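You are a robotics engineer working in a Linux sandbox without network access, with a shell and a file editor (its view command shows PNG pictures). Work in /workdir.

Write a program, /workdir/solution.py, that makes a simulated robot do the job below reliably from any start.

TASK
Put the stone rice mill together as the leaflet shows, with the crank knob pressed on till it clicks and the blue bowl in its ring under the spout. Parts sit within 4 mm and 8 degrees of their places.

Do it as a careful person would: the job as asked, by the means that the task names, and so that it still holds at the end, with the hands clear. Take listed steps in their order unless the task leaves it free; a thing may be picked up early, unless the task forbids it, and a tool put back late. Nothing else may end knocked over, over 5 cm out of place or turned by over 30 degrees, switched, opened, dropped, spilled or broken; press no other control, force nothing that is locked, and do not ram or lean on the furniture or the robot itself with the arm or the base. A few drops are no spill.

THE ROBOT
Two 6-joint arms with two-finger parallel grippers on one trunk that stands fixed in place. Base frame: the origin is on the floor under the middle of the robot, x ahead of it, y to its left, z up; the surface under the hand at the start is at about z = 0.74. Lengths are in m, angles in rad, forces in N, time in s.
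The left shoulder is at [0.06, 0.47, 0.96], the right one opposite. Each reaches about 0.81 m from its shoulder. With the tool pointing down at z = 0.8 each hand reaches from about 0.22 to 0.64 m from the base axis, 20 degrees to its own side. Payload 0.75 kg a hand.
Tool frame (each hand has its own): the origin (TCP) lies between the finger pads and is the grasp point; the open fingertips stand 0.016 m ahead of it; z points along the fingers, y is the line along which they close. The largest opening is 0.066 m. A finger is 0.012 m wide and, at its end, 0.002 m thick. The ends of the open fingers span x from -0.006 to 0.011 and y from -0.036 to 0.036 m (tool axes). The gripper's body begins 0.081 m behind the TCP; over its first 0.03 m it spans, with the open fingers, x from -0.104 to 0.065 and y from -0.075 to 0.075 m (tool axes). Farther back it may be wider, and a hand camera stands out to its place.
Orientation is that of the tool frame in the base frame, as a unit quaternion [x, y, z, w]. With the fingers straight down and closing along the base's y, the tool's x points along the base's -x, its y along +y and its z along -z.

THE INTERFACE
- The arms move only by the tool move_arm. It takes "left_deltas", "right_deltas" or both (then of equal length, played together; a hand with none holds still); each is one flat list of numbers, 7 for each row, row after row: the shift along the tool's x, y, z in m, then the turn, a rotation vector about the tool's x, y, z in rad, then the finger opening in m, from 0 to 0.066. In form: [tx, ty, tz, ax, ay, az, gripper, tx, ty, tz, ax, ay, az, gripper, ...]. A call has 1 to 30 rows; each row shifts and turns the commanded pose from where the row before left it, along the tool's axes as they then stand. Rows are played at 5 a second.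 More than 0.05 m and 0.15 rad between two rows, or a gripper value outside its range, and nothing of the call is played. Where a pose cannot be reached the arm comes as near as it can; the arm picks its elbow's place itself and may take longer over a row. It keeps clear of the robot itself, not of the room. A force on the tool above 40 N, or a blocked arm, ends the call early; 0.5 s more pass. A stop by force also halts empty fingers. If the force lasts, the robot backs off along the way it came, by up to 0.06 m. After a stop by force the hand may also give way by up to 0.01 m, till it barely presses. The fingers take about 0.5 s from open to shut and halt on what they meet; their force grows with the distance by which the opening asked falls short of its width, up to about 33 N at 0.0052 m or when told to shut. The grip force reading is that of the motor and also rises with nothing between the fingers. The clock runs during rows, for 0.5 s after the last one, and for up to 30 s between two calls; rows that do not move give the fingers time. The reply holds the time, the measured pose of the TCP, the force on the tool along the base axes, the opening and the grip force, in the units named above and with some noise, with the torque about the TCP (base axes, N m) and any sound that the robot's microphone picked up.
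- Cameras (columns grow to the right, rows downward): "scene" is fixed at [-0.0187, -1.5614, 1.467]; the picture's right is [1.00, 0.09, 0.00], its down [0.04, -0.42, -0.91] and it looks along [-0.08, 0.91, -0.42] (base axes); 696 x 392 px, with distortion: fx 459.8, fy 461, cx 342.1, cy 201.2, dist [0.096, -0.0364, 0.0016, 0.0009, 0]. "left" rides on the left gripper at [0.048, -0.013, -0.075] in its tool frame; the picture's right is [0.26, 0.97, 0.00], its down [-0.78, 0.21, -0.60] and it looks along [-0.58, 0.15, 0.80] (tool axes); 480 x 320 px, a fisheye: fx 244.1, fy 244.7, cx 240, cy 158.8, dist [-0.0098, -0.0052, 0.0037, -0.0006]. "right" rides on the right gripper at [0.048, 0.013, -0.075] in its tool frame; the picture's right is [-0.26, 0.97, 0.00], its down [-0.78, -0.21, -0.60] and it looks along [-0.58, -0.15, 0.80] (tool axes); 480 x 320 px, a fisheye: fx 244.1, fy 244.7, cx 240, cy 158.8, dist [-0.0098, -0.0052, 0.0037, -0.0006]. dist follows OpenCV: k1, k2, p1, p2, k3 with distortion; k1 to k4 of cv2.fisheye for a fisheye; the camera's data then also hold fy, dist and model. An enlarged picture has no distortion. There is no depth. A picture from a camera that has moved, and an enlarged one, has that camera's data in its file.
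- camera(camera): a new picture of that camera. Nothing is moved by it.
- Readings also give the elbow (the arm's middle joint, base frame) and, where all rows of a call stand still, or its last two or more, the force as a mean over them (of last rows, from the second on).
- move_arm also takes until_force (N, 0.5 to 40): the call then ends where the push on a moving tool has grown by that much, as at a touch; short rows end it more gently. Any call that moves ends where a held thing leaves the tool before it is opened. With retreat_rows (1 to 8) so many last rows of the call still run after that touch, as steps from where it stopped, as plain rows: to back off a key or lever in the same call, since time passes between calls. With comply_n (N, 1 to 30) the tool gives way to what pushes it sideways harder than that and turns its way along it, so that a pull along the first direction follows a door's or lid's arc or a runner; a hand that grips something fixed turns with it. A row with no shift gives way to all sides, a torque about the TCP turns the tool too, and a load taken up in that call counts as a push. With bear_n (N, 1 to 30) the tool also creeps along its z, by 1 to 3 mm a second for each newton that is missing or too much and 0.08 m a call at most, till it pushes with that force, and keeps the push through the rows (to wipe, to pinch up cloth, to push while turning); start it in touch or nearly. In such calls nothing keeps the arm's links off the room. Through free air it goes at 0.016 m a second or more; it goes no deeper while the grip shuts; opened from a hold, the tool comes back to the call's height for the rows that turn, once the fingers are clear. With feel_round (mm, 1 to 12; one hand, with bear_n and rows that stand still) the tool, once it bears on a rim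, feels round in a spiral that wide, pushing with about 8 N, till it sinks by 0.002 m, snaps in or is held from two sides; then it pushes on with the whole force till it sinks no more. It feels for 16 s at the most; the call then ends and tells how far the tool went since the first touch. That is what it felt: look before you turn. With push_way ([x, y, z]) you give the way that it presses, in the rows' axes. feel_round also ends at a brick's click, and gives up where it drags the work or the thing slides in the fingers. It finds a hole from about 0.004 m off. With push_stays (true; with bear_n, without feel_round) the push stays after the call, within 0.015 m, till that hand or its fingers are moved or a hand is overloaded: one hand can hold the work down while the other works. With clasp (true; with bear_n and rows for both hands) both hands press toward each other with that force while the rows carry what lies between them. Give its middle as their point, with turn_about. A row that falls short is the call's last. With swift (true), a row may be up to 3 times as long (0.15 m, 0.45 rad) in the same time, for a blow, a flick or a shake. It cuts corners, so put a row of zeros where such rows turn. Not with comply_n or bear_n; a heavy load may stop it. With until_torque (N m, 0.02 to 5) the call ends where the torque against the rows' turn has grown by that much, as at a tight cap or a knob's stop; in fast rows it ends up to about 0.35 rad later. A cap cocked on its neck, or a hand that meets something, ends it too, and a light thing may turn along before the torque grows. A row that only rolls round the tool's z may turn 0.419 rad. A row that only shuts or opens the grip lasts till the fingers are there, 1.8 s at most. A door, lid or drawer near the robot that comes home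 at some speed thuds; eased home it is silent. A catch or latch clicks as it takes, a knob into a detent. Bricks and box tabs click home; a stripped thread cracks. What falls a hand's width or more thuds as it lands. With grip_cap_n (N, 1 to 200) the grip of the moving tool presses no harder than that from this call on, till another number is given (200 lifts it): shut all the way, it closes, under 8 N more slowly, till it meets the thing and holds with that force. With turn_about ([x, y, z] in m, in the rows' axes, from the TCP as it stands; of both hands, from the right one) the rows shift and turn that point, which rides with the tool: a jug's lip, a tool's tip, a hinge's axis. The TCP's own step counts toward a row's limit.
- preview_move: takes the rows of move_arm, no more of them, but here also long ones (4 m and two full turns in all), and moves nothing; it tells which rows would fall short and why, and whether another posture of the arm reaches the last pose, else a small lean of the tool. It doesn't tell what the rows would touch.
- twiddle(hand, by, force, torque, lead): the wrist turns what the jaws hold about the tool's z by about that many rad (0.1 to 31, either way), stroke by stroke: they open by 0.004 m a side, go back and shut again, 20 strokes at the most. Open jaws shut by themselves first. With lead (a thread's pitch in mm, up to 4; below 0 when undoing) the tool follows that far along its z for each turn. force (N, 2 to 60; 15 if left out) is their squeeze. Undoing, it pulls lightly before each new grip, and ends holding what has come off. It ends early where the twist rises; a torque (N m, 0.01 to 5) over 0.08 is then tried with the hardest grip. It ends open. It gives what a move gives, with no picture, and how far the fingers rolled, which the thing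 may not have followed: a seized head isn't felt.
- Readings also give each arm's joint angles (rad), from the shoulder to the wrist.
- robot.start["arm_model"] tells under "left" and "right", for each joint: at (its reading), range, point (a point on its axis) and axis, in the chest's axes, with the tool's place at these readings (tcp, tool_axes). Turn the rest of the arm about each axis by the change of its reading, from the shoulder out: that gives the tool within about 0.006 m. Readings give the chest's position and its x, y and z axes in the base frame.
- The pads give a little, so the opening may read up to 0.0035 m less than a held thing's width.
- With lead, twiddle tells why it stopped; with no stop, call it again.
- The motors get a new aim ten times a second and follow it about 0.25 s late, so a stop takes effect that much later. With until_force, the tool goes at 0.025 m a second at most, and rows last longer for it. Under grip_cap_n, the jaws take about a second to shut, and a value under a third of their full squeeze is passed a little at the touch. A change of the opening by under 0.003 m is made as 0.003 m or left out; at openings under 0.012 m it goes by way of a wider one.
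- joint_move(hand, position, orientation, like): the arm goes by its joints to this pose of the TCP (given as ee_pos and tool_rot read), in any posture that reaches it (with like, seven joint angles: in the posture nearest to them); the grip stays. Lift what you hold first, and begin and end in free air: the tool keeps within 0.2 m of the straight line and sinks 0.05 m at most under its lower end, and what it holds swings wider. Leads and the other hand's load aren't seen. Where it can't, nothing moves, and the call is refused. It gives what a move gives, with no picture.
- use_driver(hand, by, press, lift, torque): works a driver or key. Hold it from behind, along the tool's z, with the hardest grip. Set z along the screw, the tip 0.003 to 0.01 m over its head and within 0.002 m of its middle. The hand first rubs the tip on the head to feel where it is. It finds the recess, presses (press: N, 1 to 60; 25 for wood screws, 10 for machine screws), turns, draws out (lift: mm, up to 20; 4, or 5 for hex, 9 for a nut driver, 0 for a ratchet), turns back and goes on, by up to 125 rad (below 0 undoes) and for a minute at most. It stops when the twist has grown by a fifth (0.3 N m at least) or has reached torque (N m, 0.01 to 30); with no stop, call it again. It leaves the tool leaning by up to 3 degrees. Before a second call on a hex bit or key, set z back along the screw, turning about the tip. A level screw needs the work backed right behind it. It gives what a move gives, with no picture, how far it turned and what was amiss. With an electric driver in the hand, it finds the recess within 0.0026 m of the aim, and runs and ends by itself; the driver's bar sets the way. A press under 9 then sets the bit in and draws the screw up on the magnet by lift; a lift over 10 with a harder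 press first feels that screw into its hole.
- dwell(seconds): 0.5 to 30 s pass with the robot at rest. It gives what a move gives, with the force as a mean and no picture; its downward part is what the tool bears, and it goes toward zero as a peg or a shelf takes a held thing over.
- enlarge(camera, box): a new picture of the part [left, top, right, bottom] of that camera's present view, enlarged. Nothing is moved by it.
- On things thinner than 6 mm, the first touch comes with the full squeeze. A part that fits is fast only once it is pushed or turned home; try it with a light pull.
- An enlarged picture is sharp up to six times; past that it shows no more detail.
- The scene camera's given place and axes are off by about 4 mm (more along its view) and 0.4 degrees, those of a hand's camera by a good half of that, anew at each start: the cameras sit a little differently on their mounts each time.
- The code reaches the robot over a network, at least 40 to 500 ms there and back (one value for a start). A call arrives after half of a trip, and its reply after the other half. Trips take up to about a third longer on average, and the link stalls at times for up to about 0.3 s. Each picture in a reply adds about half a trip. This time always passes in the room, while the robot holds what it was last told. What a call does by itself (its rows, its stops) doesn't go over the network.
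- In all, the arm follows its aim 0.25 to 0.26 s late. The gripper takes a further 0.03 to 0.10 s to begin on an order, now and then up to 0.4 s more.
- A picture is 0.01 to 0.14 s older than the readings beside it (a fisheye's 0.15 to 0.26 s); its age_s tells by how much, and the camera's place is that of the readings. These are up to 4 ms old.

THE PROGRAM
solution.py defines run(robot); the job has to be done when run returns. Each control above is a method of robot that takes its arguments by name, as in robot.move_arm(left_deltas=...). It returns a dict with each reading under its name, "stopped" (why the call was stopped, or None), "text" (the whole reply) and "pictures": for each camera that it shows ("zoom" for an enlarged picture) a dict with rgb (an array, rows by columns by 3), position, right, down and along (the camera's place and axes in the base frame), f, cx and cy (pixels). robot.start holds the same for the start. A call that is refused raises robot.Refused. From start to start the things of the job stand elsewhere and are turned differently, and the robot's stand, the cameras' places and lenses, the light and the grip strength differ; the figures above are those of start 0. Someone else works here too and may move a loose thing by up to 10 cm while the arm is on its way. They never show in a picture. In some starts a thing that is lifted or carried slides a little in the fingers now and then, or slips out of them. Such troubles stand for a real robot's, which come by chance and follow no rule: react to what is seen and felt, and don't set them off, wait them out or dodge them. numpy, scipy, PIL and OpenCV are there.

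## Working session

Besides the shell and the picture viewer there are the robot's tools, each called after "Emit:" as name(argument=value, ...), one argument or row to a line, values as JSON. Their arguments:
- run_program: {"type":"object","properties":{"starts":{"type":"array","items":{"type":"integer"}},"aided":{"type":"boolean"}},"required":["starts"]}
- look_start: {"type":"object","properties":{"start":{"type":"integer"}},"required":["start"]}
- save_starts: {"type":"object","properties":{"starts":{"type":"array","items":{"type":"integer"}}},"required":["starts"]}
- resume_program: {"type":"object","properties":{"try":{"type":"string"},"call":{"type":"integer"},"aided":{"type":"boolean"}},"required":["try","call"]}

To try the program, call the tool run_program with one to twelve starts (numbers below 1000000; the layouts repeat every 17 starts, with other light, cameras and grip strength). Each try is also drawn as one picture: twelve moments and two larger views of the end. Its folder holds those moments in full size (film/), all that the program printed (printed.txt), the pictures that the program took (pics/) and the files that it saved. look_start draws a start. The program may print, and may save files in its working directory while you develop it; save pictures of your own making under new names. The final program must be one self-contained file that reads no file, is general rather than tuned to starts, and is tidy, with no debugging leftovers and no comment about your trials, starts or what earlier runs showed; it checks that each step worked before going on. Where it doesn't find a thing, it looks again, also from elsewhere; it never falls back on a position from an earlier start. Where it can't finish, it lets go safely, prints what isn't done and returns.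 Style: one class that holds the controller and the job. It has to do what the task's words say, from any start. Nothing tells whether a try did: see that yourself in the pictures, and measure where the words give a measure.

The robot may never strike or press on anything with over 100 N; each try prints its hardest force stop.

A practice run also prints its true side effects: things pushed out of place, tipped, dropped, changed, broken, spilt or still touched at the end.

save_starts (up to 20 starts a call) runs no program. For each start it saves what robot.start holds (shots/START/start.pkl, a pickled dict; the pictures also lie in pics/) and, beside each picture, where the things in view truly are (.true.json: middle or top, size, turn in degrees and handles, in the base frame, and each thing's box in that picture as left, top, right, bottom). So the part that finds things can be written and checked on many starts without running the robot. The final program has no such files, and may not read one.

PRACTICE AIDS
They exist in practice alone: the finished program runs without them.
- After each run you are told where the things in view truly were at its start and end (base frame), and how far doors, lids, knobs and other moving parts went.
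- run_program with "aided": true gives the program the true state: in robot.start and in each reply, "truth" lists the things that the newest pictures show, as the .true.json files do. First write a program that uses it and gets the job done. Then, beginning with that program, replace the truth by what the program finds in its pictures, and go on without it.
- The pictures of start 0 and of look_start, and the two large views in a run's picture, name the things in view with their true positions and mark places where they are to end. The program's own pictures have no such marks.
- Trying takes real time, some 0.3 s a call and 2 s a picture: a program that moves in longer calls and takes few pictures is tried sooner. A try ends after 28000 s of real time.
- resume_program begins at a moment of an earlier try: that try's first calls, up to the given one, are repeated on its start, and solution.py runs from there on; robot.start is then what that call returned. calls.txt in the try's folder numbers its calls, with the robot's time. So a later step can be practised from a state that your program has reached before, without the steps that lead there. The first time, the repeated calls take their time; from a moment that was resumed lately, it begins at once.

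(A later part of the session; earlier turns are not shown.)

```bash
cd /workdir && cat src/c_vision.py && sed -n 1,330p src/f_job.py
```

```text
# ------------------------------------------------------------------ vision

def project(view, points):
    local = apply(inverse(view.pose), points)
    return view.centre + view.focal * local[..., :2] / np.maximum(local[..., 2:], 1e-3)


def rays(view, pixels):
    return rotate(view.pose, np.c_[(pixels - view.centre) / view.focal, np.ones(len(pixels))])


def in_picture(view, pixels, border=4):
    return ((pixels > border) & (pixels < np.array(view.image.shape[1::-1]) - 1 - border)).all(-1)


def pixel_size(view, point):
    return norm(point - origin(view.pose)) / view.focal[0]


def middle_of(body):
    return apply(body.pose, body.shape[0].middle)


def outline(body, view, others=(), spacing=5.0):
    """Points and tangents of the body's edges that the view shows, some pixels apart."""
    eye = origin(view.pose)
    step = spacing * pixel_size(view, middle_of(body))
    pieces = [piece for solid in body.shape for piece in solid_rim(solid, apply(inverse(body.pose), eye), step)]
    points, tangents, normals = (rotate(body.pose, np.concatenate(column)) for column in zip(*pieces))
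    points = points + origin(body.pose)
    lengths = np.cumsum(norm(np.cross(tangents, unit(points - eye))))  # thins out foreshortened edges
    seen = np.flatnonzero((np.diff(lengths.astype(int), prepend=0) > 0) & in_picture(view, project(view, points), -60))
    for blocker in (body, *others, *view.blockers):
        starts = points[seen] + 0.3 * MM * normals[seen]
        seen = seen[hit(blocker, starts, eye - starts) > 1]
    return points[seen], tangents[seen]


def edge_directions(view, blur):
    """Picture of the edges' directions, as the cosine and sine of twice their angle."""
    if blur not in view.directions:
        log = np.log(view.image)
        dx, dy = cv2.Sobel(log, -1, 1, 0) / 8, cv2.Sobel(log, -1, 0, 1) / 8
        power = (dx ** 2 + dy ** 2).sum(2) + 0.03 ** 2
        field = np.dstack([(dy ** 2 - dx ** 2).sum(2) / power, -2 * (dx * dy).sum(2) / power])
        view.directions[blur] = cv2.GaussianBlur(field, (0, 0), blur) * (1 + blur) / 2
    return view.directions[blur]


def agreement(view, points, tangents, motions, blur):
    """For each motion, how well the moved outline runs along the picture's edges."""
    field, scores = edge_directions(view, blur), []
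    for chunk in np.array_split(motions, 1 + len(motions) * len(points) // 200000):
        pixels = project(view, apply(chunk, points))
        dx, dy = np.moveaxis(unit(project(view, apply(chunk, points + 0.1 * MM * tangents)) - pixels), -1, 0)
        shown = in_picture(view, pixels)
        column, row = np.moveaxis(np.where(shown[..., None], pixels + 0.5, 0).astype(int), -1, 0)
        found = field[row, column]
        scores.append((shown * (found[..., 0] * (dx ** 2 - dy ** 2) + found[..., 1] * 2 * dx * dy)).sum(1))
    return np.concatenate(scores)


def search(body, views, motions, others=(), blur=2.0):
    """Moves the body by the one of the motions that suits the views best; gives its score."""
    outlines = [outline(body, view, others, 8.0) for view in views]
    scores = sum(agreement(view, *line, motions, blur) for view, line in zip(views, outlines))
    body.pose = motions[scores.argmax()] @ body.pose
    return scores.max() / (20 + sum(len(points) for points, _ in outlines))


def nearby_edges(view, pixels, normals, reach):
    """Offsets and contrasts of the three strongest edges along each normal."""
    offsets = np.arange(-reach - 1, reach + 1.01, 0.5)
    lines = (pixels[:, None] + offsets[:, None] * normals[:, None]).astype(np.float32)
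    aside = (normals[:, None, ::-1] * [1, -1]).astype(np.float32)
    colours = sum(cv2.remap(view.image, lines + gap * aside, None, cv2.INTER_LINEAR,
                            borderMode=cv2.BORDER_REPLICATE) for gap in (-1.5, 0, 1.5))
    slope = norm(colours[:, 2:] - colours[:, :-2])
    peaks = np.where((slope[:, 1:-1] > slope[:, :-2]) & (slope[:, 1:-1] >= slope[:, 2:]), slope[:, 1:-1], 0)
    line, best = np.arange(len(pixels))[:, None], np.argsort(-peaks, 1)[:, :3]
    a, b, c = (slope[line, best + i] for i in range(3))
    return (offsets[best + 2] + 0.25 * np.clip((a - c) / (a - 2 * b + c - 1e-9), -1, 1),
            peaks[line, best] / colours[line, best + 2].mean(2))


def slack(turns, shifts, frame=np.eye(4)):
    """Columns of the likely errors of a pose: turns about, and shifts along, the frame's axes."""
    sizes = np.r_[turns * np.ones(3), shifts * np.ones(3)]
    return (np.kron(np.eye(2), frame[:3, :3]) * sizes)[:, sizes > 0]


def fit(loose, views, others=(), view_slack=slack(0.15 * DEG, 0.4 * MM)):
    """Fits bodies, given with their slack, to the edges in the views, which give a little too.

    Each body is left with its new pose, the share of its outline that lies on an edge
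    (match), the number of outline points in view (seen) and the error left (doubt).
    """
    bodies = [body for body, _ in loose]
    views = [changed(view) for view in views]
    items = bodies + views
    bases = [basis for _, basis in loose] + [view_slack] * len(views)
    pivots = [middle_of(body) for body in bodies] + [origin(view.pose) for view in views]
    first = [item.pose for item in items]
    ends = np.cumsum([0] + [basis.shape[1] for basis in bases])
    state = np.zeros(ends[-1])
    for reach, spread in ((8, 3.0), (5, 1.5), (3, 0.8), (3, 0.7)):
        rows, found, owners = [np.zeros((0, len(state)))], [np.zeros((2, 0, 3))], [np.zeros(0)]
        for (b, body), (v, view) in product(enumerate(bodies), enumerate(views, len(bodies))):
            points, tangents = outline(body, view, [*others, *(rest for rest in bodies if rest is not body)])
            shown = in_picture(view, project(view, points))
            if not shown.any():
                continue
            points, tangents = points[shown], tangents[shown]
            pixels = project(view, points)
            normals = unit(project(view, points + 0.1 * MM * tangents) - pixels)[:, ::-1] * [1, -1]
            pull = np.stack([((project(view, points + 1e-5 * axis) - pixels) * normals).sum(1) / 1e-5
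                             for axis in (X, Y, Z)], 1)
            row = np.zeros((len(points), len(state)))
            for i, sign in ((b, 1), (v, -1)):
                row[:, ends[i]:ends[i + 1]] = sign * np.c_[np.cross(points - pivots[i], pull), pull] @ bases[i]
            rows.append(row)
            found.append(nearby_edges(view, pixels, normals, reach))
            owners.append(np.full(len(points), b))
        rows, owners, (offsets, contrasts) = np.concatenate(rows), np.concatenate(owners), np.concatenate(found, 1)
        step = np.zeros(len(state))
        for _ in range(8):
            likely = np.minimum(contrasts / 0.08, 1) ** 2 * np.exp(-((offsets - (rows @ step)[:, None]) / spread) ** 2 / 2)
            total = likely.sum(1) + 1e-9
            weights = total / (total + 0.08)
            weighted = rows.T * weights / (2 * spread) ** 2
            information = weighted @ rows + np.eye(len(state))
            step = np.linalg.solve(information, weighted @ ((likely * offsets).sum(1) / total) - state)
        state += step
        for i, item in enumerate(items):
            item.pose = twist(bases[i] @ state[ends[i]:ends[i + 1]], pivots[i]) @ first[i]
    covariance = np.linalg.inv(information)
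    for b, body in enumerate(bodies):
        body.seen = int((owners == b).sum())
        body.match = weights[owners == b].sum() / max(1, body.seen)
        body.doubt = bases[b] @ covariance[ends[b]:ends[b + 1], ends[b]:ends[b + 1]] @ bases[b].T


# ----------------------------------------------------------------- the job

SURE, PLAUSIBLE, FAINT = 0.42, 0.2, 0.12  # scores of a part that has been sighted
SAG = 5 * MM  # how far a hand hangs below its aim
BENT_ELBOW = 0.68  # with a straighter elbow the joints' friction reads as a large force on the tool
SHOULDER_DRAG = 0.06  # how much more a rising shoulder trails its aim, in rad for each metre of reach


class MillAssembler:
    """Controls both arms and does the job. A step that does not work out raises RuntimeError."""

    def __init__(self, robot):
        self.robot = robot
        self.troubles = (RuntimeError, ValueError, robot.Refused)  # a fit with no solution raises ValueError
        self.readings = dict(robot.start)
        self.lens = {hand: robot.start['pictures'][hand] for hand in HANDS}
        self.mount, self.bias = {}, dict.fromkeys(HANDS, 0.0)
        for hand in HANDS:  # the cameras' places are the reference; the tools' readings lie a little off it
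            read, camera = self.read_pose(hand), self.told_pose(self.lens[hand])
            self.mount[hand] = shift(MOUNT[hand]) @ turn(rotation_vector(inverse(read) @ camera))
            self.bias[hand] = apply(read, MOUNT[hand]) - origin(camera)
        self.aim = {hand: self.read_pose(hand) for hand in HANDS}
        self.opening = dict.fromkeys(HANDS, WIDE_OPEN)
        self.load = dict.fromkeys(HANDS, 0.0)  # upward force that each hand is to bring up
        self.lead = dict.fromkeys(HANDS, 0.0)  # how far the joints' aims lie ahead for that
        self.errors = {hand: np.zeros(12) for hand in HANDS}  # six of the joints, six of the camera's mount
        self.white = {hand: np.ones(3) for hand in HANDS}
        self.table = Record(shape=[block((150, 1000), (-1000, 1000), (-40, 0))], pose=shift(0.74 * Z))
        self.mill = Record(shape=MILL, pose=None, round=False, seated=True)
        self.board = Record(shape=BOARD_WITH_MARGIN, pose=None)
        self.leaflet = Record(shape=LEAFLET, pose=None)
        self.parts = {part.name: part for part in leaflet_parts()}
        self.held = {hand: None for hand in HANDS}
        self.clicked = False

    # ---- readings

    def read_pose(self, hand):
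        rotation = Rotation.from_quat(self.readings[hand + '_tool_rot']).as_rotvec()
        return shift(np.array(self.readings[hand + '_ee_pos']) - self.bias[hand]) @ turn(rotation)

    @staticmethod
    def told_pose(picture):
        axes = Rotation.from_matrix(np.c_[picture['right'], picture['down'], picture['along']])
        return shift(picture['position']) @ turn(axes.as_rotvec())

    def corrected(self, hand, T):
        """The true tool pose for one as read."""
        return forward(hand, joints(hand, T) + self.errors[hand][:6])

    def tool(self, hand):
        return self.corrected(hand, self.read_pose(hand))

    def camera_on(self, hand, tool):
        return tool @ self.mount[hand] @ twist(self.errors[hand][6:], np.zeros(3))

    def width(self, hand):
        return self.readings[hand + '_gripper_width']

    # ---- moving

    def play(self, hand, poses, boost=0.0):
        """Sends the hand through the true poses, one row each; the boost raises the shoulder's aim."""
        q = joints(hand, np.array(poses))
        leads = self.load[hand] * jacobian(hand, q)[..., 5] / STIFFNESS
        leads[:, 1] -= boost
        aims, self.lead[hand] = forward(hand, q + leads - self.errors[hand][:6]), leads[-1]
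        for first in range(0, len(aims), 30):
            rows = []
            for aim in aims[first:first + 30]:
                step = inverse(self.aim[hand]) @ aim
                motion = np.r_[origin(step), rotation_vector(step)]
                motion = (motion / max(1, norm(motion[:3]) / 0.049, norm(motion[3:]) / 0.148)).round(6)
                self.aim[hand] = self.aim[hand] @ shift(motion[:3]) @ turn(motion[3:])
                rows += [*motion.tolist(), self.opening[hand]]
            self.readings.update(self.robot.move_arm(**{hand + '_deltas': rows}))
            self.clicked |= bool(re.search(r'heard.*(click|snap)', self.readings['text'], re.IGNORECASE))
            if self.readings['stopped']:
                self.handle_stop(hand)
            if norm(origin(self.aim[hand]) - origin(self.read_pose(hand))) > 0.12:
                here = joints(hand, shift(2 * SAG * Z) @ self.read_pose(hand))
                self.pin_aim(hand, forward(hand, np.clip(here, JOINT_LOW, JOINT_HIGH)))
                raise RuntimeError(f'the {hand} arm fell short of its way')

    def handle_stop(self, hand):
        """Takes up the aim that a stop has left. A load drags the hand off that aim, so it is then set anew."""
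        reason, lead = self.readings['stopped'], self.lead[hand]
        self.aim[hand], self.lead[hand] = self.read_pose(hand), 0.0
        if self.load[hand] > 0:
            self.pin_aim(hand, forward(hand, joints(hand, self.aim[hand]) + lead), lead)
        raise RuntimeError(f'the {hand} arm was stopped: {reason}')

    def pin_aim(self, hand, aim, lead=0.0):
        """Gives the robot the hand's aim outright, so that it is again the one that is reckoned with here."""
        try:
            self.readings.update(self.robot.joint_move(
                hand=hand, position=origin(aim).tolist(), like=self.readings[hand + '_joint angles'],
                orientation=Rotation.from_matrix(aim[:3, :3]).as_quat().tolist()))
        except self.robot.Refused:
            return
        self.aim[hand], self.lead[hand] = (self.read_pose(hand), 0.0) if self.readings['stopped'] else (aim, lead)

    def aimed(self, hand):
        return forward(hand, joints(hand, self.aim[hand]) + self.errors[hand][:6] - self.lead[hand])

    def follow(self, hand, path, speed):
        """Goes along a dense path at up to speed metres a row, easing in and out."""
        path = np.concatenate([[self.aimed(hand)], path])
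        steps = inverse(path[:-1]) @ path[1:]
        effort = np.maximum(norm(origin(steps)) / speed, norm(rotation_vector(steps)) / min(4 * speed, 0.12))
        marks = np.r_[0, np.cumsum(effort + 1e-9)]
        count = int(marks[-1] + 1.5) + 1
        pace = np.minimum(np.minimum(np.arange(1, count + 1), np.arange(count, 0, -1)) / 2.5, 1)
        places = np.interp(np.cumsum(pace) / pace.sum() * marks[-1], marks, np.arange(len(path)))
        index = np.minimum(places.astype(int), len(steps) - 1)
        shares = (places - index)[:, None]
        poses = path[index] @ shift(shares * origin(steps[index])) @ turn(shares * rotation_vector(steps[index]))
        q = joints(hand, np.r_[path[:1], poses])
        rising = (np.diff(q[:, 1]) < 0) * (not self.load[hand])
        boost = rising * SHOULDER_DRAG * norm((origin(arm_frames(hand, q[1:])[1]) - SHOULDER[hand])[:, :2])
        self.play(hand, [*poses, path[-1]], (np.r_[0, boost] + np.r_[boost, boost[-1]]) / 2)

    def things(self, *without):
        """Everything on the table whose place is known."""
        bodies = [self.table, Record(shape=STAND, pose=np.eye(4)), self.mill, self.board, self.leaflet, *self.parts.values()]
        skipped = [*without, *self.held.values()]
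        return [body for body in bodies if body.pose is not None and not any(body is s for s in skipped)]

    def obstacles(self, hand):
        return self.things() + arm_bodies(other(hand), self.tool(other(hand)), self.width(other(hand)))

    def try_travel(self, hand, goal):
        """Takes the hand to the pose along a clear way; tells whether there was one."""
        part, opening = self.held[hand], max(self.width(hand), self.opening[hand])
        path = route(hand, self.tool(hand), goal, opening, self.obstacles(hand), part)
        if path is not None:
            self.follow(hand, shift(SAG * Z) @ path, 0.04 if not part else 0.008 if part.weight else 0.03)
        return path is not None

    def travel(self, hand, goal):
        if not self.try_travel(hand, goal):
            raise RuntimeError(f'the {hand} arm has no clear way')

    def foot(self, hand):
        """The point that the hand is steered by, in the tool's frame: the held part's foot, or the tool's origin."""
        return origin(self.held[hand].in_hand) if self.held[hand] else np.zeros(3)

    def miss(self, hand, goal):
        """The motion about the foot that is left until the tool is at the goal."""
        return gap(self.tool(hand) @ shift(self.foot(hand)), goal @ shift(self.foot(hand)))

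    def steer(self, hand, goal, advance, gain=0.7, way=-Z):
        """One small step along the way that also makes up for the error across it; gives the distance left.

        Near the goal the wrist takes over the corrections from the shoulder, whose friction swallows small ones.
        """
        part, error = self.held[hand], self.miss(hand, goal)
        left = error[3:] @ way
        error[3:] -= left * way
        rates = jacobian(hand, joints(hand, self.tool(hand)), self.foot(hand)).T
        ahead = np.linalg.solve(rates, np.r_[0, 0, 0, advance * way])
        bearable = np.array([0.5 * DEG, 0.5 * DEG, (5 if part and part.round else 1) * DEG, 0.1 * MM, 0.1 * MM, 0.1 * MM])
        easy = np.array([0.03, 0.004 + max(left, 0), 0.03, 0.05, 0.05, 0.05]) if way[2] else np.ones(6)
        least = [-1, -ahead[1] if part and part.weight else -1, -1, -1, -1, -1]
        step = lsq_linear(np.r_[rates / bearable[:, None], np.diag(1 / easy)], np.r_[gain * error / bearable, np.zeros(6)],
                          (least, 1), 'bvls').x
        self.play(hand, [forward(hand, joints(hand, self.aimed(hand)) + ahead + step)])
        return self.miss(hand, goal)[3:] @ way

    def lag(self, hand):
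        return origin(self.aimed(hand)) - origin(self.tool(hand)) - SAG * Z

    def approach(self, hand, goal, way=-Z):
        """Comes to the pose in ever shorter steps, which keeps the joints sliding and the hand on its line."""
        left = self.miss(hand, goal)[3:] @ way
        while left > 0.7 * MM:
            left = self.steer(hand, goal, np.clip((left - 5 * MM) / 2, 1.5 * MM, 9 * MM), way=way)
            if self.lag(hand) @ way > (40 if self.load[hand] else 13) * MM:
                raise RuntimeError(f'the {hand} hand met something on its way')

    def press(self, hand, goal, push, gain=0.0):
        """Goes on down until the tool has fallen behind its aim by the push; gives its height over the goal."""
        left, behind = -self.miss(hand, goal)[5], 0.0
        while behind < push and left > -6 * MM:
            step, pulling = np.clip(left / 6, 2 * MM, 4 * MM), self.lag(hand)[2] > 2 * SAG
            before, left = left, self.steer(hand, goal, step, gain)
            behind = 0.0 if pulling else max(0.0, behind + 0.8 * step - (before - left))
        return left

    def wiggle(self, hand, radius):
        """Circles the aim sideways, which frees a part that sticks; a stretched arm does it from the wrist."""
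        aim, angles = self.aimed(hand), np.arange(1, 17) * np.pi / 3
        radii = radius * np.minimum(np.minimum(np.arange(1, 17), np.arange(15, -1, -1)) / 4, 1)
        offsets, wrist = np.c_[radii * np.cos(angles), radii * np.sin(angles), 0 * radii], apply(aim, -HAND_LENGTH * Z)
        swings = twist(np.c_[np.cross(Z, offsets) / (apply(aim, self.foot(hand)) - wrist)[2], 0 * offsets], wrist)
        self.play(hand, (swings if joints(hand, aim)[2] < BENT_ELBOW + 0.15 else shift(offsets)) @ aim)

    def bear_down(self, hand, slip):
        """Presses down, harder and harder, until a click is heard or the hand slips down that far.

        The hand is kept from drifting sideways, which would cock the part.
        """
        aim, start = self.aimed(hand), origin(self.tool(hand))
        try:
            for force in np.minimum(np.arange(2, 24), 18):
                drift = origin(self.tool(hand)) - start
                if self.clicked or drift[2] < -slip:
                    break
                aim, self.load[hand] = shift(drift * [-1, -1, 0]) @ aim, -force
                self.play(hand, [aim])
        except RuntimeError as trouble:
            print(f'While pressing: {trouble}.')
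            aim = self.aimed(hand)
        self.load[hand] = 0.0
        self.play(hand, [shift((origin(self.tool(hand)) - origin(aim)) * [1, 1, 0]) @ aim] * 2)

    def rise(self, hand, height):
        """Goes up by at least the height, or as far as the mill leaves room over the held part."""
        start, part = self.aimed(hand), self.held[hand]
        if part:
            points = apply(self.tool(hand) @ part.in_hand, part.skin)
            top = points[points[:, 2] > points[:, 2].max() - 5 * MM]
            height = min(height, hit(self.mill, top, Z + 0 * top).min() - 4 * SAG)
        top = self.tool(hand)[2, 3] + height
        if part and part.weight:
            path = straight(start, raised(hand, start, top + 3 * SAG))
            return self.follow(hand, hoisted(hand, np.r_[[start], path]), 0.006)
        self.follow(hand, straight(start, raised(hand, start, top + 2 * SAG)), 0.012)
        start, short = self.aimed(hand), top - self.tool(hand)[2, 3]
        if short > SAG:
            self.follow(hand, straight(start, raised(hand, start, start[2, 3] + short)), 0.012)

    def set_fingers(self, hand, opening):
        self.opening[hand] = opening
        self.play(hand, [self.aimed(hand)])

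    def park(self, hand):
        """Draws the arm back to its own side."""
        side = np.sign(SHOULDER[hand][1])
        goal = shift([0.31, 0.42 * side, 1.08]) @ spin(Z, -0.2 * side) @ spin(Y, np.pi)
        if norm(origin(self.tool(hand)) - origin(goal)) > 0.03:
            self.travel(hand, goal)
            self.pin_aim(hand, self.aim[hand])
        self.clear_view(hand)

    def clear_view(self, hand):
        """Opens empty fingers, which are otherwise in the camera's way."""
        if self.opening[hand] < WIDE_OPEN and not self.held[hand]:
            self.set_fingers(hand, WIDE_OPEN)

    # ---- looking

    def look(self, hand, point, size):
        """An enlarged picture around the point, about size metres across there."""
        lens = self.lens[hand]
        local = apply(inverse(self.camera_on(hand, self.tool(hand))), point)
        middle = np.array([lens['cx'], lens['cy']]) + lens['f'] * angle_between(local, Z) * unit(local[:2])
        half = np.clip(lens['f'] * np.arctan(size / 2 / norm(local)), 36, 155)
        middle = np.clip(middle, half, np.array(lens['rgb'].shape[1::-1]) - half)
        box = np.r_[middle - half, middle + half].round().astype(int).tolist()
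        picture = self.robot.enlarge(camera=hand, box=box)['pictures']['zoom']
        read = self.told_pose(picture) @ inverse(self.mount[hand])
        tool = self.corrected(hand, read)
        fingers = Record(shape=finger(1, self.width(hand)) + finger(-1, self.width(hand)), pose=tool)
        return Record(hand=hand, read=read, tool=tool, pose=self.camera_on(hand, tool), directions={}, colours=None,
                      focal=np.array([picture['f'], picture.get('fy', picture['f'])]),
                      centre=np.array([picture['cx'], picture['cy']]), white=self.white[hand],
                      image=cv2.GaussianBlur(picture['rgb'].astype(np.float32) + 12, (0, 0), 0.7),
                      blockers=[fingers, *arm_bodies(other(hand), self.tool(other(hand)), self.width(other(hand)))])

    def go_to_see(self, hand, target, options):
        """Moves to the first viewpoint that is within reach and clear; tells whether there was one."""
        poses = viewpoints(hand, target, np.array(options, float) * [1, DEG, DEG, DEG])
        poses = poses[(strain(hand, poses) < 2) & (joints(hand, poses)[:, 2] > BENT_ELBOW)]
        poses = poses[clearance(hand, poses, WIDE_OPEN, self.obstacles(hand)) > 0.025]
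        eyes = origin(self.camera_on(hand, poses))
        screens = arm_bodies(other(hand), self.tool(other(hand)), self.width(other(hand)))
        poses = poses[np.min([hit(body, eyes, target - eyes) for body in screens], axis=0) > 0.9]
        arrived = any(self.try_travel(hand, T) for T in poses[:3])
        if arrived:
            self.clear_view(hand)
        return arrived

    # ---- calibrating

    def find_mill(self, hand):
        """Looks for the mill base all over the table, from one place after another."""
        height = self.table.pose[2, 3] + 12 * MM
        for y, bearing in ((0.05, 0), (-0.15, 15), (0.25, -15), (-0.3, -15), (0.4, 15)):
            target = np.array([0.52, y, 0.86])
            if self.go_to_see(hand, target, [(d, bearing, e, 0) for e in (55, 45, 35, 25) for d in (0.38, 0.44, 0.5)]):
                mill = spot_mill(self.look(hand, target, 0.7), height)
                if mill:
                    self.mill.pose = shift([*origin(mill.pose)[:2], height]) @ spin(Z, heading(mill.pose[:3, 0]))
                    return
        raise RuntimeError('the mill base was not found')

    def calibrate(self):
        """Learns the errors of the joints and camera mounts from views of the mill base."""
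        sightings, self.errors = [], {hand: np.zeros(12) for hand in HANDS}
        self.park('right')
        self.find_mill('left')
        for hand in HANDS:
            self.park(other(hand))
            stations = [(0, 50, 0), (35, 40, 35), (30, 65, -35), (-10, 30, -40), (-35, 45, 30), (-30, 65, -30),
                        (0, 28, 0), (0, 68, 40), (15, 50, 0), (-15, 55, 10), (20, 32, -15), (-20, 35, 15)]
            count = 0
            for i, (bearing, elevation, roll) in enumerate(stations):
                target = apply(self.mill.pose, [0.02, 0, 0.1])
                options = [(d, bearing * k, elevation * k + 35 * (1 - k), roll)
                           for k in (1, 0.75, 0.5, 0.25) for d in (0.26, 0.3, 0.34, 0.38, 0.42, 0.46)[2 * (i % 2):]]
                if count < 8 and self.go_to_see(hand, target, options):
                    view = self.look(hand, target, 0.36)
                    mill = sight_mill(view, self.mill.pose, 0.04 if count > 1 else 0.16)
                    if mill:
                        sightings.append((view, inverse(view.pose) @ mill.pose))
                        self.solve_errors(sightings)
                        count += 1
            if count < 5:
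                raise RuntimeError(f'the {hand} arm could not be calibrated')
            self.white[hand] = np.median([bed_colour(*s) for s in sightings if s[0].hand == hand], axis=0)
        self.table.pose = shift((self.mill.pose[2, 3] - 12 * MM) * Z)

    def solve_errors(self, sightings):
        """Sets the arms' errors and the mill's place to what explains the sightings best."""
        expected = np.r_[[3 * DEG] * 6, [0.3 * DEG] * 3, 2 * MM, 2 * MM, 4 * MM]
        height = self.table.pose[2, 3] + 12 * MM
        by_hand = {hand: [(view.read, seen) for view, seen in sightings if view.hand == hand] for hand in HANDS}
```

```bash
cd /workdir && sed -n 330,640p src/f_job.py
```

```text
        by_hand = {hand: [(view.read, seen) for view, seen in sightings if view.hand == hand] for hand in HANDS}

        def misfit(x):
            self.errors = {'left': x[:12], 'right': x[12:24]}
            self.mill.pose = shift(x[24:27]) @ spin(Z, x[27])
            terms = [x[:12] / expected, x[12:24] / expected, [(x[26] - height) / (2 * MM)]]
            for hand, pairs in by_hand.items():
                if pairs:
                    read, seen = np.swapaxes(pairs, 0, 1)
                    error = inverse(self.mill.pose) @ self.camera_on(hand, self.corrected(hand, read)) @ seen
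                    terms += [rotation_vector(error).ravel() / (0.25 * DEG),
                              (apply(error, 0.1 * Z) - 0.1 * Z).ravel() / (0.6 * MM)]
            return np.concatenate(terms)

        guess = np.r_[self.errors['left'], self.errors['right'], origin(self.mill.pose), heading(self.mill.pose[:3, 0])]
        misfit(least_squares(misfit, guess, loss='soft_l1', x_scale=0.01, max_nfev=25).x)

    # ---- finding

    def visit(self, hand, target):
        """Takes a hand's camera to where it has a wide view of the target."""
        self.park(other(hand))
        return self.go_to_see(hand, target, [(d, 0, e, 0) for e in (65, 55, 45, 35) for d in (0.36, 0.42)])

    def find_board(self):
        """Finds the board from views of both its ends; the leaflet stands behind it."""
        views = []
        for hand in HANDS[::-1]:
            for x, y in ((0.58, 0.36), (0.38, 0.33)):
                target = np.array([x, self.mill.pose[1, 3] + y * np.sign(SHOULDER[hand][1]), self.mill.pose[2, 3]])
                if self.visit(hand, target):
                    views.append(self.look(hand, target, 0.55))
        self.board.pose = self.leaflet.pose = spot_board(views, self.mill).pose

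    def levels(self):
        """Heights of the top faces on which a part may rest."""
        return self.mill.pose[2, 3] + np.array([-12, 0, 11, 98, 112, 150]) * MM

    def likely_spots(self, view, part, thorough):
        """Where the view shows the part's colour; if thorough, also at the fringes of larger things of that colour."""
        known, spots = [body for body in self.parts.values() if body.score > SURE] + [self.mill], []
        for scale, most in ((0.55, 3), (0.2, 9))[:1 + thorough]:
            for spot in colour_spots(view, part, known, self.mill.pose[2, 3] + 0.015, scale):
                near_board = abs(apply(inverse(self.board.pose), spot)[:2] - [0, 0.04]) < [0.56 + 0.1 * thorough, 0.28]
                if near_board.all() and len(spots) < most and all(norm(spot - s) > 0.6 * part.radius for s in spots):
                    spots.append(spot)
        return spots

    def scan(self, hand, target, size, thorough):
        """Looks around the target for the parts that are not well known, and closely at each likely spot."""
        if all(part.score > SURE for part in self.parts.values()):
            return
        wide = self.look(hand, target, size)
        for part in sorted(self.parts.values(), key=lambda part: -part.radius):
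            for point in self.likely_spots(wide, part, thorough) if part.score <= SURE else []:
                view = self.look(hand, point, 3 * part.radius + 0.03)
                rivals = [rival for rival in self.parts.values() if rival is part or rival.score <= SURE
                          and rival.colours == part.colours]
                best = max((identify(rival, view, point, self.things(*rivals), self.levels()) for rival in rivals),
                           key=lambda body: body.score)
                if best.score > max(PLAUSIBLE, self.parts[best.name].score):
                    self.parts[best.name].pose, self.parts[best.name].score = best.pose, best.score
                if part.score > SURE:
                    break

    def survey(self):
        """Looks from one place after another until all loose parts are found."""
        stations = [(hand, x, y * np.sign(SHOULDER[hand][1]))
                    for places in (((-0.08, 0.28), (0.1, 0.3), (-0.12, 0.06)), ((-0.14, 0.42), (0.1, 0.46), (0.14, 0.1)),
                                   ((-0.2, 0.2), (0.0, 0.15), (-0.1, -0.15), (0.2, 0.3)))
                    for hand in HANDS for x, y in places]
        for number, (hand, x, y) in enumerate(stations):
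            if all(part.score > (SURE if number < 12 else PLAUSIBLE) for part in self.parts.values()):
                break
            target = origin(self.board.pose) + [x, y, 0]
            if self.visit(hand, target):
                self.scan(hand, target, 0.5, thorough=number >= 6)
        for part in self.parts.values():
            if part.score <= PLAUSIBLE:
                raise RuntimeError(f'the {part.name} was not found')
            part.score = 1.0

    def refresh(self, hand, part):
        """Takes a close look at a resting part; tells whether it was seen."""
        point, others = middle_of(part), self.things(part)
        view = self.look(hand, point, 2.4 * part.radius + 0.04)
        body = settled(part, view, others, 10 * MM)
        if body.score < SURE:  # it may rest in another way
            rival = identify(part, view, point, others, self.levels())
            body = rival if rival.score > 1.7 * body.score else body
        if body.score > PLAUSIBLE:
            part.pose = body.pose
        return body.score > PLAUSIBLE

    def seek(self, part):
        """Searches for a part that is lost, first around its last known place."""
        point, parent, part.score = middle_of(part), self.parent(part), 0.0
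        at_seat = parent.seated and norm(origin(part.pose) - apply(parent.pose, part.mouth)) < 0.04 + part.depth
        near, far = sorted(HANDS, key=lambda hand: norm(SHOULDER[hand] - point))
        point[2] = point[2] if at_seat else self.mill.pose[2, 3]
        for hand, aside in ((near, 0 * X), (far, 0 * X), (near, Y), (near, -Y), (near, -X), (near, X)):
            if part.score <= SURE and self.visit(hand, point + 0.12 * aside):
                if at_seat and not aside.any():
                    self.confirm(part, [hand])
                self.scan(hand, point + 0.12 * aside, 0.4, thorough=True)
        self.survey()

    def review(self):
        """Makes sure, from where the arms are parked, that the loose parts are still where they were."""
        for hand in HANDS:
            self.park(hand)
        for part in self.parts.values():
            if part.pose is not None and not part.seated and not (part.score and self.seems_in_place(part)):
                self.seek(part)
        self.survey()

    def seems_in_place(self, part):
        """False if the nearer hand's camera has a good view of the part's place and does not see it there."""
        point, others, body = middle_of(part), self.things(part), changed(part)
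        hand = 'left' if point[1] > -0.03 else 'right'
        if self.faces(hand, point):
            view = self.look(hand, point, 3 * part.radius + 0.05)
            if share_in_view(part, view, others) > 0.7:
                settle(body, [view], others, 8 * MM)
        return body.score > FAINT

    def faces(self, hand, point):
        """Whether the point lies well within the view of the hand's camera."""
        local = apply(inverse(self.camera_on(hand, self.tool(hand))), point)
        return (abs(angle_between(local, Z) * unit(local[:2])) < [0.85, 0.55]).all()

    def sight_load(self, hand, views, *targets):
        """Fits the held part, which may have slid in the fingers, and the bodies that it is to meet."""
        part, tool = self.held[hand], views[0].tool
        others = self.things(*(target.source for target in targets))
        trials = []
        for reach, swivel in ((0, 0), (4 * MM, 6 * DEG), (14 * MM, 22 * DEG), (4 * MM, 64 * DEG)):
            load, *rest = trial = [changed(part, pose=tool @ part.in_hand), *map(changed, targets)]
            if reach:
                slides = grid([0], span(swivel, 2 * DEG), [0], span(reach, 1.5 * MM), [0], span(reach, 1.5 * MM))
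                search(load, views, tool @ twist(slides, np.zeros(3)) @ inverse(tool), [*others, *rest], 4.0)
            for _ in range(2):
                fit([(load, slack(np.array([1, 3, 1]) * DEG, np.array([2, 1, 2]) * MM, tool)),
                     *((target, target.slack) for target in rest)], views, others)
            trials.append((load.match - 0.02 * len(trials), trial))
            if load.match > (0.7 if reach else 0.75):
                break
        load, *rest = max(trials, key=lambda scored: scored[0])[1]
        part.pose, part.match, part.in_hand = load.pose, load.match, inverse(tool) @ load.pose
        return rest

    # ---- carrying

    def seat_pose(self, part, parent):
        """Where the part belongs, given its parent; the stone's bar points away from the spout."""
        return shift(apply(parent.pose, part.mouth) - part.depth * Z) @ spin(Z, heading(-self.mill.pose[:3, 0]))

    def parent(self, part):
        return self.parts.get(part.parent, self.mill)

    def seat_places(self, part):
        """The part's seat; the stone may be set on at any turn, since it can be turned on its pivot."""
        seat, turns = self.seat_pose(part, self.parent(part)), spin(Z, np.arange(0, 360, 15 if part.round else 360) * DEG)
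        places = []
        for yaw in [0.0] if part.round else np.arange(-180, 180, 5) * DEG:
            bar_end = apply(seat @ spin(Z, np.linspace(0, yaw)), 0.09 * X)  # it is hard to push where it is far away
            places.append(Record(poses=seat @ spin(Z, yaw) @ turns, seat=True, dragged=False, floor=0.0,
                                 costs=(yaw != 0) * (0.3 + 0.3 * abs(yaw) + 20 * max(bar_end[:, 0].max() - 0.55, 0)),
                                 lift=part.depth + (0.02 if part.weight else 0.03)))
        return places

    def plan(self, part):
        """The next leg of the part's way: straight to its seat or, if that is awkward, to a spot on the board."""
        bodies, places = self.things(part), [resting_place(part, part.pose), *self.seat_places(part)]
        leg = plan_carry(part, places, bodies)
        if leg is None or leg.cost > 2.5 * CARRY_COST:
            places += free_places(part, self.board, bodies[2:]) + (drag_places(part, bodies) if part.weight else [])
            leg = plan_carry(part, places, bodies)
        if leg is None:
            part.score = 0.0  # it may have been seen wrongly
            raise RuntimeError(f'there is no way to carry the {part.name}')
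        return leg

    def hover(self, part, hold):
        """Brings the open hand over the hold and looks at the part from there; tells whether it was seen."""
        self.park(other(hold.hand))
        self.opening[hold.hand] = hold.opening
        top = apply(part.pose, part.skin)[:, 2].max()
        self.travel(hold.hand, raised(hold.hand, hold.tool, max(top + 0.03, hold.tool[2, 3] + 0.04)))
        return self.refresh(hold.hand, part)

    def pick(self, part, hold):
        """Takes hold of the part; tells whether it was still where the hold expects it."""
        hand, part.pose = hold.hand, hold.pose
        if not self.hover(part, hold):
            self.seek(part)
            if rests_at(part, hold.pose):
                self.hover(part, hold)
        if not rests_at(part, hold.pose):
            return False
        part.pose = nearest_likeness(part, hold.pose)
        self.approach(hand, part.pose @ inverse(hold.pose) @ hold.tool)
        self.set_fingers(hand, 0.0)
        planned = inverse(hold.tool) @ hold.pose
        off = inverse(self.tool(hand)) @ part.pose @ inverse(planned)
        slide = np.r_[rotation_vector(off), origin(off)] * [0, 1, 0, 1, 0, 1]  # the fingers take out the rest
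        part.in_hand, self.held[hand] = twist(slide, np.zeros(3)) @ planned, part
        self.check_grip(hand)
        return True

    def check_grip(self, hand):
        part = self.held[hand]
        if not -5 * MM < self.width(hand) - part.grasps.width < 3 * MM:
            raise RuntimeError(f'the {part.name} is not rightly in the fingers')

    def load_view(self, hand, camera, points):
        """A picture, by either hand's camera, that shows the held part and the points."""
        part = self.held[hand]
        points = np.r_[apply(self.tool(hand) @ part.in_hand, part.skin), points]
        middle = (points.min(0) + points.max(0)) / 2
        return self.look(camera, middle, max(0.11, 2 * norm(points - middle).max() + 0.02))

    def aligned(self, hand, pose):
        """The tool pose that brings the held part to the pose; a round part's turn about its axis is left as it is."""
        part = self.held[hand]
        now = self.tool(hand) @ part.in_hand
        if part.round:
            pose = shift(origin(pose)) @ turn_onto(now[:3, 2], pose[:3, 2]) @ shift(-origin(now)) @ now
        return pose @ inverse(part.in_hand)

    def release(self, hand, opening):
        """Eases the arm, lets go and draws the hand up and away."""
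        part, tool = self.held[hand], self.tool(hand)
        if self.load[hand] or self.aimed(hand)[2, 3] < tool[2, 3]:
            self.load[hand] = 0.0
            self.play(hand, [shift(2 * MM * Z) @ tool] * 2)
        part.pose, self.held[hand] = tool @ part.in_hand, None
        self.set_fingers(hand, opening)
        self.rise(hand, apply(part.pose, part.skin)[:, 2].max() - tool[2, 3] + 0.03)

    def watch(self, hand, target, elevations=(25, 35)):
        """Sets the other hand's camera beside the target; gives the hands whose cameras now see it."""
        options = [(d, b, e, 0) for d in (0.24, 0.3, 0.37, 0.44, 0.52) for e in elevations for b in (0, 20, -20, 40, -40)]
        return [hand, other(hand)] if self.go_to_see(other(hand), target, options) else [hand]

    def set_down(self, hand, hold):
        """Stands or lays the held part on the board."""
        part = self.held[hand]
        self.travel(hand, shift(0.04 * Z) @ hold.pose @ inverse(part.in_hand))
        cameras = self.watch(hand, origin(hold.pose) + 0.04 * Z)
        self.check_grip(hand)
        self.sight_load(hand, [self.load_view(hand, camera, np.zeros((0, 3))) for camera in cameras])
        goal = self.aligned(hand, hold.pose)
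        self.approach(hand, shift(4 * MM * Z) @ goal)
        self.press(hand, goal, 3 * MM)
        self.release(hand, hold.opening)
        part.pose = shift((origin(part.pose) - origin(hold.pose)) * [1, 1, 0]) @ hold.pose

    def put_aside(self, hand):
        """Sets the held part down on a free spot of the board, from where it can be taken anew."""
        part, bodies = self.held[hand], self.things()
        part.pose = self.tool(hand) @ part.in_hand
        hold = min((best_hold(hand, part, place, inverse(part.in_hand), bodies)
                    for place in free_places(part, self.board, bodies[2:])), key=lambda hold: hold.cost, default=None)
        if hold is None or hold.cost == np.inf:
            raise RuntimeError(f'there is no free spot for the {part.name}')
        self.rise(hand, part.depth + 0.02)
        self.park(other(hand))
        self.set_down(hand, hold)

    def drag(self, hand, hold):
        """Slides the held part over the board, with half of its weight taken off."""
        self.load[hand] = self.held[hand].weight / 2
        self.follow(hand, shift(SAG * Z) @ straight(self.tool(hand), hold.tool), 0.004)
        self.release(hand, hold.opening)

    # ---- fitting

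    def sight_seat(self, hand, cameras, target, pose):
        """Looks at the held part and its target, the parent as last seen; gives the tool pose that seats the part."""
        part = self.held[hand]
        around = apply(target.pose, part.mouth) + grid([-1, 1], [-1, 1], [0]) * (0.045 if part.parent == 'mill' else 0.02)
        self.play(hand, [self.aimed(hand)] * 2)  # lets the arm come to rest
        self.check_grip(hand)
        views = [self.load_view(hand, camera, around) for camera in cameras]
        seen, = self.sight_load(hand, views, target)
        uncovered = part.pose[2, 3] > around[0, 2]
        if uncovered and seen.seen > 40 and seen.match < 0.72:  # it may stand farther off than a fit reaches
            moved, aside = changed(target), span(10 * MM, 1 * MM)
            search(moved, views, shift(grid(aside, aside, span(3 * MM, 1.5 * MM))), [part, *self.things(target.source)])
            seen = max(seen, *self.sight_load(hand, views, moved), key=lambda body: body.match)
        if part.match < 0.3 or seen.seen > 15 and seen.match < 0.35:
            raise RuntimeError(f'the {part.name} and its seat could not be lined up')
        target.pose = seen.pose
        return self.aligned(hand, shift(origin(self.seat_pose(part, target)) - origin(pose)) @ pose)

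    def lower_in(self, hand, goal):
        """Lowers the held part into its seat by feel, and frees it where it sticks."""
        part = self.held[hand]
        self.approach(hand, shift((part.depth - 0.5 * MM) * Z) @ goal)
        left, tries = self.press(hand, goal, 3 * MM, 0.6 * part.has_play), 0
        while left > 2 * MM and tries < 3:
            before, entered = left, left < part.depth - 3 * MM
            self.wiggle(hand, (2 + tries) * MM)
            left = self.press(hand, goal, (4 + tries if entered else 1.5) * MM, 0.6 * part.has_play)
            tries = 0 if left < before - 2 * MM else tries + 1

    def centre(self, hand, seated_tool):
        """Slides a part that has play in its seat to the middle of it."""
        for _ in range(4):
            goal = seated_tool()
```

```bash
cd /workdir && sed -n 640,900p src/f_job.py
```

```text
            goal = seated_tool()
            if norm(self.miss(hand, goal)[3:5]) < 1 * MM:
                return
            for _ in range(10):
                if norm(self.miss(hand, goal)[3:5]) > 0.5 * MM:
                    self.steer(hand, goal, 0.0, 0.5)

    def insert(self, hand, hold, lift):
        """Lines the held part up over its seat, lowers it in and lets go."""
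        part = self.held[hand]
        parent = self.parent(part)
        above, lean = shift(lift * Z) @ hold.pose @ inverse(part.in_hand), (1.2 if parent.round else 0.3) * DEG
        aside = min(rotate(parent.pose, part.lead_ins), key=lambda aside: strain(hand, shift(aside) @ above) + 20 * norm(aside)
                    + cramp(clearance(hand, shift(aside - 0.02 * Z) @ above, self.width(hand), self.things())))
        miss = self.miss(hand, above)
        if norm(miss[:3]) < 10 * DEG and norm(miss[3:5]) < 15 * MM:
            aside = 0 * aside
        else:
            self.travel(hand, shift(aside + SAG * Z) @ above)
        cameras = self.watch(hand, origin(hold.pose) + part.depth * Z)
        target = changed(parent, source=parent, slack=slack([lean, lean, 1 * DEG], 1 * MM))
        seated_tool = partial(self.sight_seat, hand, cameras, target, hold.pose)
        goal = shift((part.depth + 14 * MM) * Z) @ seated_tool()
        self.approach(hand, shift(aside) @ goal)
        if aside.any():
            self.approach(hand, goal, -unit(aside))
        self.lower_in(hand, seated_tool())
        if part.has_play:
            self.centre(hand, seated_tool)
        miss = self.miss(hand, seated_tool())
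        if -miss[5] > max(0.45 * part.depth, 2.5 * MM) or norm(miss[3:5]) > 5 * MM:
            raise RuntimeError(f'the {part.name} did not go in')
        if part.name == 'knob':
            self.clicked, pose = False, self.tool(hand) @ part.in_hand
            self.bear_down(hand, 3 * MM)
            part.in_hand = inverse(self.tool(hand)) @ pose  # the fingers may have slid down it
        self.release(hand, hold.opening)
        if parent.round:
            parent.pose = target.pose
        self.confirm(part, cameras)
        if not part.seated:
            raise RuntimeError(f'the {part.name} did not stay in its seat')

    def confirm(self, part, cameras):
        """Looks for the part at its seat. It counts as lost if it is not there, and as seated if it is home."""
        parent, others = changed(self.parent(part)), self.things(part, self.parent(part))
        home = self.seat_pose(part, parent)
        home = home @ spin(Z, heading(rotate(inverse(home), part.pose[:3, 0])))
        body = changed(part, pose=home)
        views = [self.look(camera, apply(parent.pose, part.mouth), 3 * part.radius + 0.06) for camera in cameras]
        aside = span(6 * MM, 1 * MM)
        search(body, views, shift(grid(aside, aside, np.arange(-3 * MM, part.depth + 3 * MM, 1 * MM))), [parent, *others])
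        fit([(body, slack(1 * DEG, 1 * MM)), (parent, slack(0.5 * DEG, 1 * MM))], views, others)
        off = origin(body.pose) - origin(self.seat_pose(part, parent))
        part.score = float(body.match > 0.45)
        part.seated = body.match > 0.45 and off[2] < 3.5 * MM and norm(off[:2]) < (2.5 if part.has_play else 8) * MM
        part.pose = body.pose if part.score else home

    def press_knob(self):
        """Presses the knob with shut fingertips, unless it has clicked already."""
        knob = self.parts['knob']
        self.assemble(knob)
        if self.clicked:
            return
        for hand in HANDS:
            self.park(hand)
        hand, touch = best_poke(top_pokes(21 * MM * Z), 0.0, shift(np.outer([0.02, 0], Z)) @ knob.pose, self.things())
        self.opening[hand] = 0.0
        self.travel(hand, shift(0.04 * Z) @ knob.pose @ touch)
        body = changed(knob)
        views = [self.look(camera, middle_of(knob), 0.11) for camera in self.watch(hand, middle_of(knob))]
        for _ in range(2):
            fit([(body, slack(0, 2 * MM))], views, self.things(knob))
        if body.match < 0.45:
            knob.seated, knob.score = False, 0.0
            raise RuntimeError('the knob is no longer on the pin')
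        self.approach(hand, shift(3 * MM * Z) @ body.pose @ touch)
        self.press(hand, body.pose @ touch, 3 * MM)
        self.bear_down(hand, 8 * MM)
        self.rise(hand, 0.03)
        if not self.clicked:
            raise RuntimeError('the knob did not click')

    # ---- turning the stone

    def sight_stone(self, hand, reach):
        """Measures how the stone lies on its pivot; gives the turn that is left until the crank is in line with the mill.

        The stone has play on the pivot, so the crank's place counts rather than the way that the bar points.
        """
        stone, mill = self.parts['stone'], changed(self.mill)
        view = self.look(hand, apply(stone.pose, [0.02, 0, 0.05]), 0.22)
        level = shift([*origin(stone.pose)[:2], self.seat_pose(stone, mill)[2, 3]]) @ spin(Z, heading(stone.pose[:3, 0]))
        others, nudges = self.things(stone), twist(np.outer(span(7 * DEG, 1 * DEG), np.r_[Z, 0, 0, 0]), origin(level))
        body = max((changed(stone, pose=level @ spin(Z, yaw)) for yaw in span(reach, 12 * DEG)),
                   key=lambda body: search(body, [view], nudges, others, 3.0))
        flat = np.array([1, 1, 0]) * MM
        fit([(body, slack([0, 0, 2 * DEG], flat)), (mill, slack([0, 0, 0.3 * DEG], flat))], [view],
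            self.things(stone, self.mill), slack(0.15 * DEG, 0.7 * MM))
        if body.match < 0.3:
            raise RuntimeError('the stone is not where it should be')
        self.note_turn(heading(rotate(inverse(stone.pose), body.pose[:3, 0])))
        return heading(apply(inverse(body.pose) @ mill.pose, -self.parts['pin'].mouth))

    def note_turn(self, angle):
        motion = twist(np.r_[angle * Z, 0, 0, 0], origin(self.parts['stone'].pose))
        for part in self.parts.values():
            if part.seated and part.name not in ('peg', 'bush', 'bowl'):
                part.pose = motion @ part.pose

    def push_bar(self, whole):
        """Makes the whole turn, or a stroke of it, with shut fingers at the stone's bar while the other hand watches."""
        stone, sign, angle = self.parts['stone'], np.sign(whole), np.clip(whole, -50 * DEG, 50 * DEG)
        start, done = stone.pose, -sign * 12 * DEG
        hand, touch = best_poke(*bar_pokes(sign), start @ spin(Z, [done, angle / 2, angle]), self.things())
        self.park(other(hand))
        self.opening[hand] = 0.0
        self.travel(hand, shift(0.04 * Z) @ start @ spin(Z, done) @ touch)
        watched = len(self.watch(hand, apply(start, 0.05 * Z), (50, 35))) > 1
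        self.approach(hand, start @ spin(Z, done) @ touch)
        aim = angle - watched * sign * 3 * DEG
        for _ in range(12):
            while sign * (aim - done) > 0.3 * DEG:
                pose = start @ spin(Z, done)
                way = sign * unit(np.cross(Z, origin(pose @ touch) - origin(pose)))
                if self.lag(hand) @ way > 0.09:
                    break
                step = np.clip(abs(aim - done) / 2, 0.7 * DEG, 6 * DEG) * norm(origin(touch)[:2])
                height = np.clip(self.miss(hand, pose @ touch)[5], -7 * MM, 3 * MM)  # friction holds the fingers
                self.steer(hand, shift(-height * Z) @ pose @ touch, step, way=way)
                done = wrap(heading(apply(inverse(start), origin(self.tool(hand)))) - heading(origin(touch)))
                if sign * done > 0:
                    self.note_turn(done - heading(rotate(inverse(start), stone.pose[:3, 0])))
            left = sign * wrap(self.sight_stone(other(hand), 12 * DEG) - whole + angle) if watched else 0.0
            if left < 0.6 * DEG or sign * (aim - done) > 0.3 * DEG:
                break
            aim = done + sign * min(left if left < 2 * DEG else 0.7 * left, 12 * DEG)
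        back = shift(SAG * Z) @ twist(np.r_[-sign * 8 * DEG * Z, 0, 0, 0], origin(start)) @ self.tool(hand)
        self.follow(hand, straight(self.aimed(hand), back), 0.004)
        self.rise(hand, 0.05)

    def turn_stone(self, tolerance):
        """Turns the stone until its bar points away from the spout."""
        hand = min(HANDS, key=lambda hand: norm(SHOULDER[hand] - origin(self.mill.pose)))
        for _ in range(9):
            self.visit(hand, apply(self.parts['stone'].pose, 0.04 * Z))
            left = self.sight_stone(hand, np.pi)
            if abs(left) < tolerance:
                return
            self.push_bar(left)
        raise RuntimeError('the stone could not be turned to its place')

    # ---- the whole job

    def still_holds(self, hand):
        """Whether the part is still in the fingers, by their opening and by sight."""
        part = self.held[hand]
        if self.width(hand) < part.grasps.width - 6 * MM:
            return False
        view = self.load_view(hand, hand, np.zeros((0, 3)))
        self.sight_load(hand, [view])
        return part.grasps.width > 6 * MM or rate(part, view, self.things()) > PLAUSIBLE

    def deliver(self, leg):
        """Takes the held part to the leg's end, trying again for as long as it stays in the fingers."""
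        hand, part = leg.take.hand, self.held[leg.take.hand]
        self.load[hand], clear = part.weight, 0.0 if part.weight else 0.03
        for number in range(7 if part.weight else 4):
            try:
                short = leg.leave.pose[2, 3] + leg.place.lift - (self.tool(hand) @ part.in_hand)[2, 3] - SAG
                self.rise(hand, np.clip(short, 0, part.depth + clear) if number else clear)
                self.check_grip(hand)
                return self.insert(hand, leg.leave, leg.place.lift) if leg.place.seat else self.set_down(hand, leg.leave)
            except RuntimeError as trouble:
                if not self.held[hand] or not self.still_holds(hand):
                    raise
                print(f'Trying again: {trouble}.')
        if not part.weight:
            self.put_aside(hand)
        raise RuntimeError(f'the {part.name} could not be brought to its place')

    def carry(self, part):
        """Takes the part one leg farther on its way, unless it turns out to have been moved."""
        leg = self.plan(part)
        if self.pick(part, leg.take):
            if leg.place.dragged:
                self.drag(leg.take.hand, leg.leave)
            else:
                self.deliver(leg)

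    def assemble(self, part):
        """Brings the part to its seat, leg by leg."""
        for _ in range(7):
            for step in (self.review, partial(self.carry, part)):
                if not part.seated:
                    step()
        if not part.seated:
            raise RuntimeError(f'the {part.name} does not get to its seat')

    def let_go(self, hand):
        """Lowers what the hand holds onto whatever is below, opens the fingers and lifts the hand clear."""
        part = self.held[hand]
        if part and self.still_holds(hand):
            points = apply(self.tool(hand) @ part.in_hand, part.skin)
            drop = min(hit(body, points, -Z + 0 * points).min() for body in self.things())
            self.press(hand, shift(-min(drop, 0.3) * Z) @ self.tool(hand), 3 * MM)
        if part:
            self.release(hand, min(part.grasps.width + 0.02, WIDE_OPEN))
            part.score = 0.0
        elif clearance(hand, self.tool(hand), self.width(hand), self.things()) < 0.02:
            self.load[hand] = 0.0
            self.rise(hand, 0.05)

    def clear_hands(self):
        """Leaves both hands empty and out of the way, as far as that can be done."""
        for step, hand in product((self.let_go, self.let_go, self.park, self.park), HANDS):
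            try:
                step(hand)
            except self.troubles as trouble:
                print(f'While clearing the hands: {trouble}.')

    def persist(self, step):
        """Does the step; after a trouble it clears the hands and tries again. Tells whether it worked."""
        for _ in range(5):
            try:
                step()
                return True
            except self.troubles as trouble:
                print(f'Trouble: {trouble}.')
                self.clear_hands()
        return False

    def steps(self):
        """The job's steps in their order, each with what it achieves."""
        yield 'calibrating on the mill base', self.calibrate
        yield 'finding the board', self.find_board
        for part in self.parts.values():
            yield f'fitting the {part.name}', partial(self.assemble, part)
            if part.name == 'stone':
                yield 'turning the stone to its place', partial(self.turn_stone, 1.2 * DEG)
            if part.name == 'knob':
                yield 'pressing the knob till it clicks', self.press_knob
                yield 'checking the turn of the stone', partial(self.turn_stone, 1.7 * DEG)

    def run(self):
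        steps = list(self.steps())
        while steps and self.persist(steps[0][1]):
            steps.pop(0)
        self.clear_hands()
        print(f"Not done: {', '.join(name for name, _ in steps)}." if steps else 'The mill is put together.')


def run(robot):
    MillAssembler(robot).run()
```

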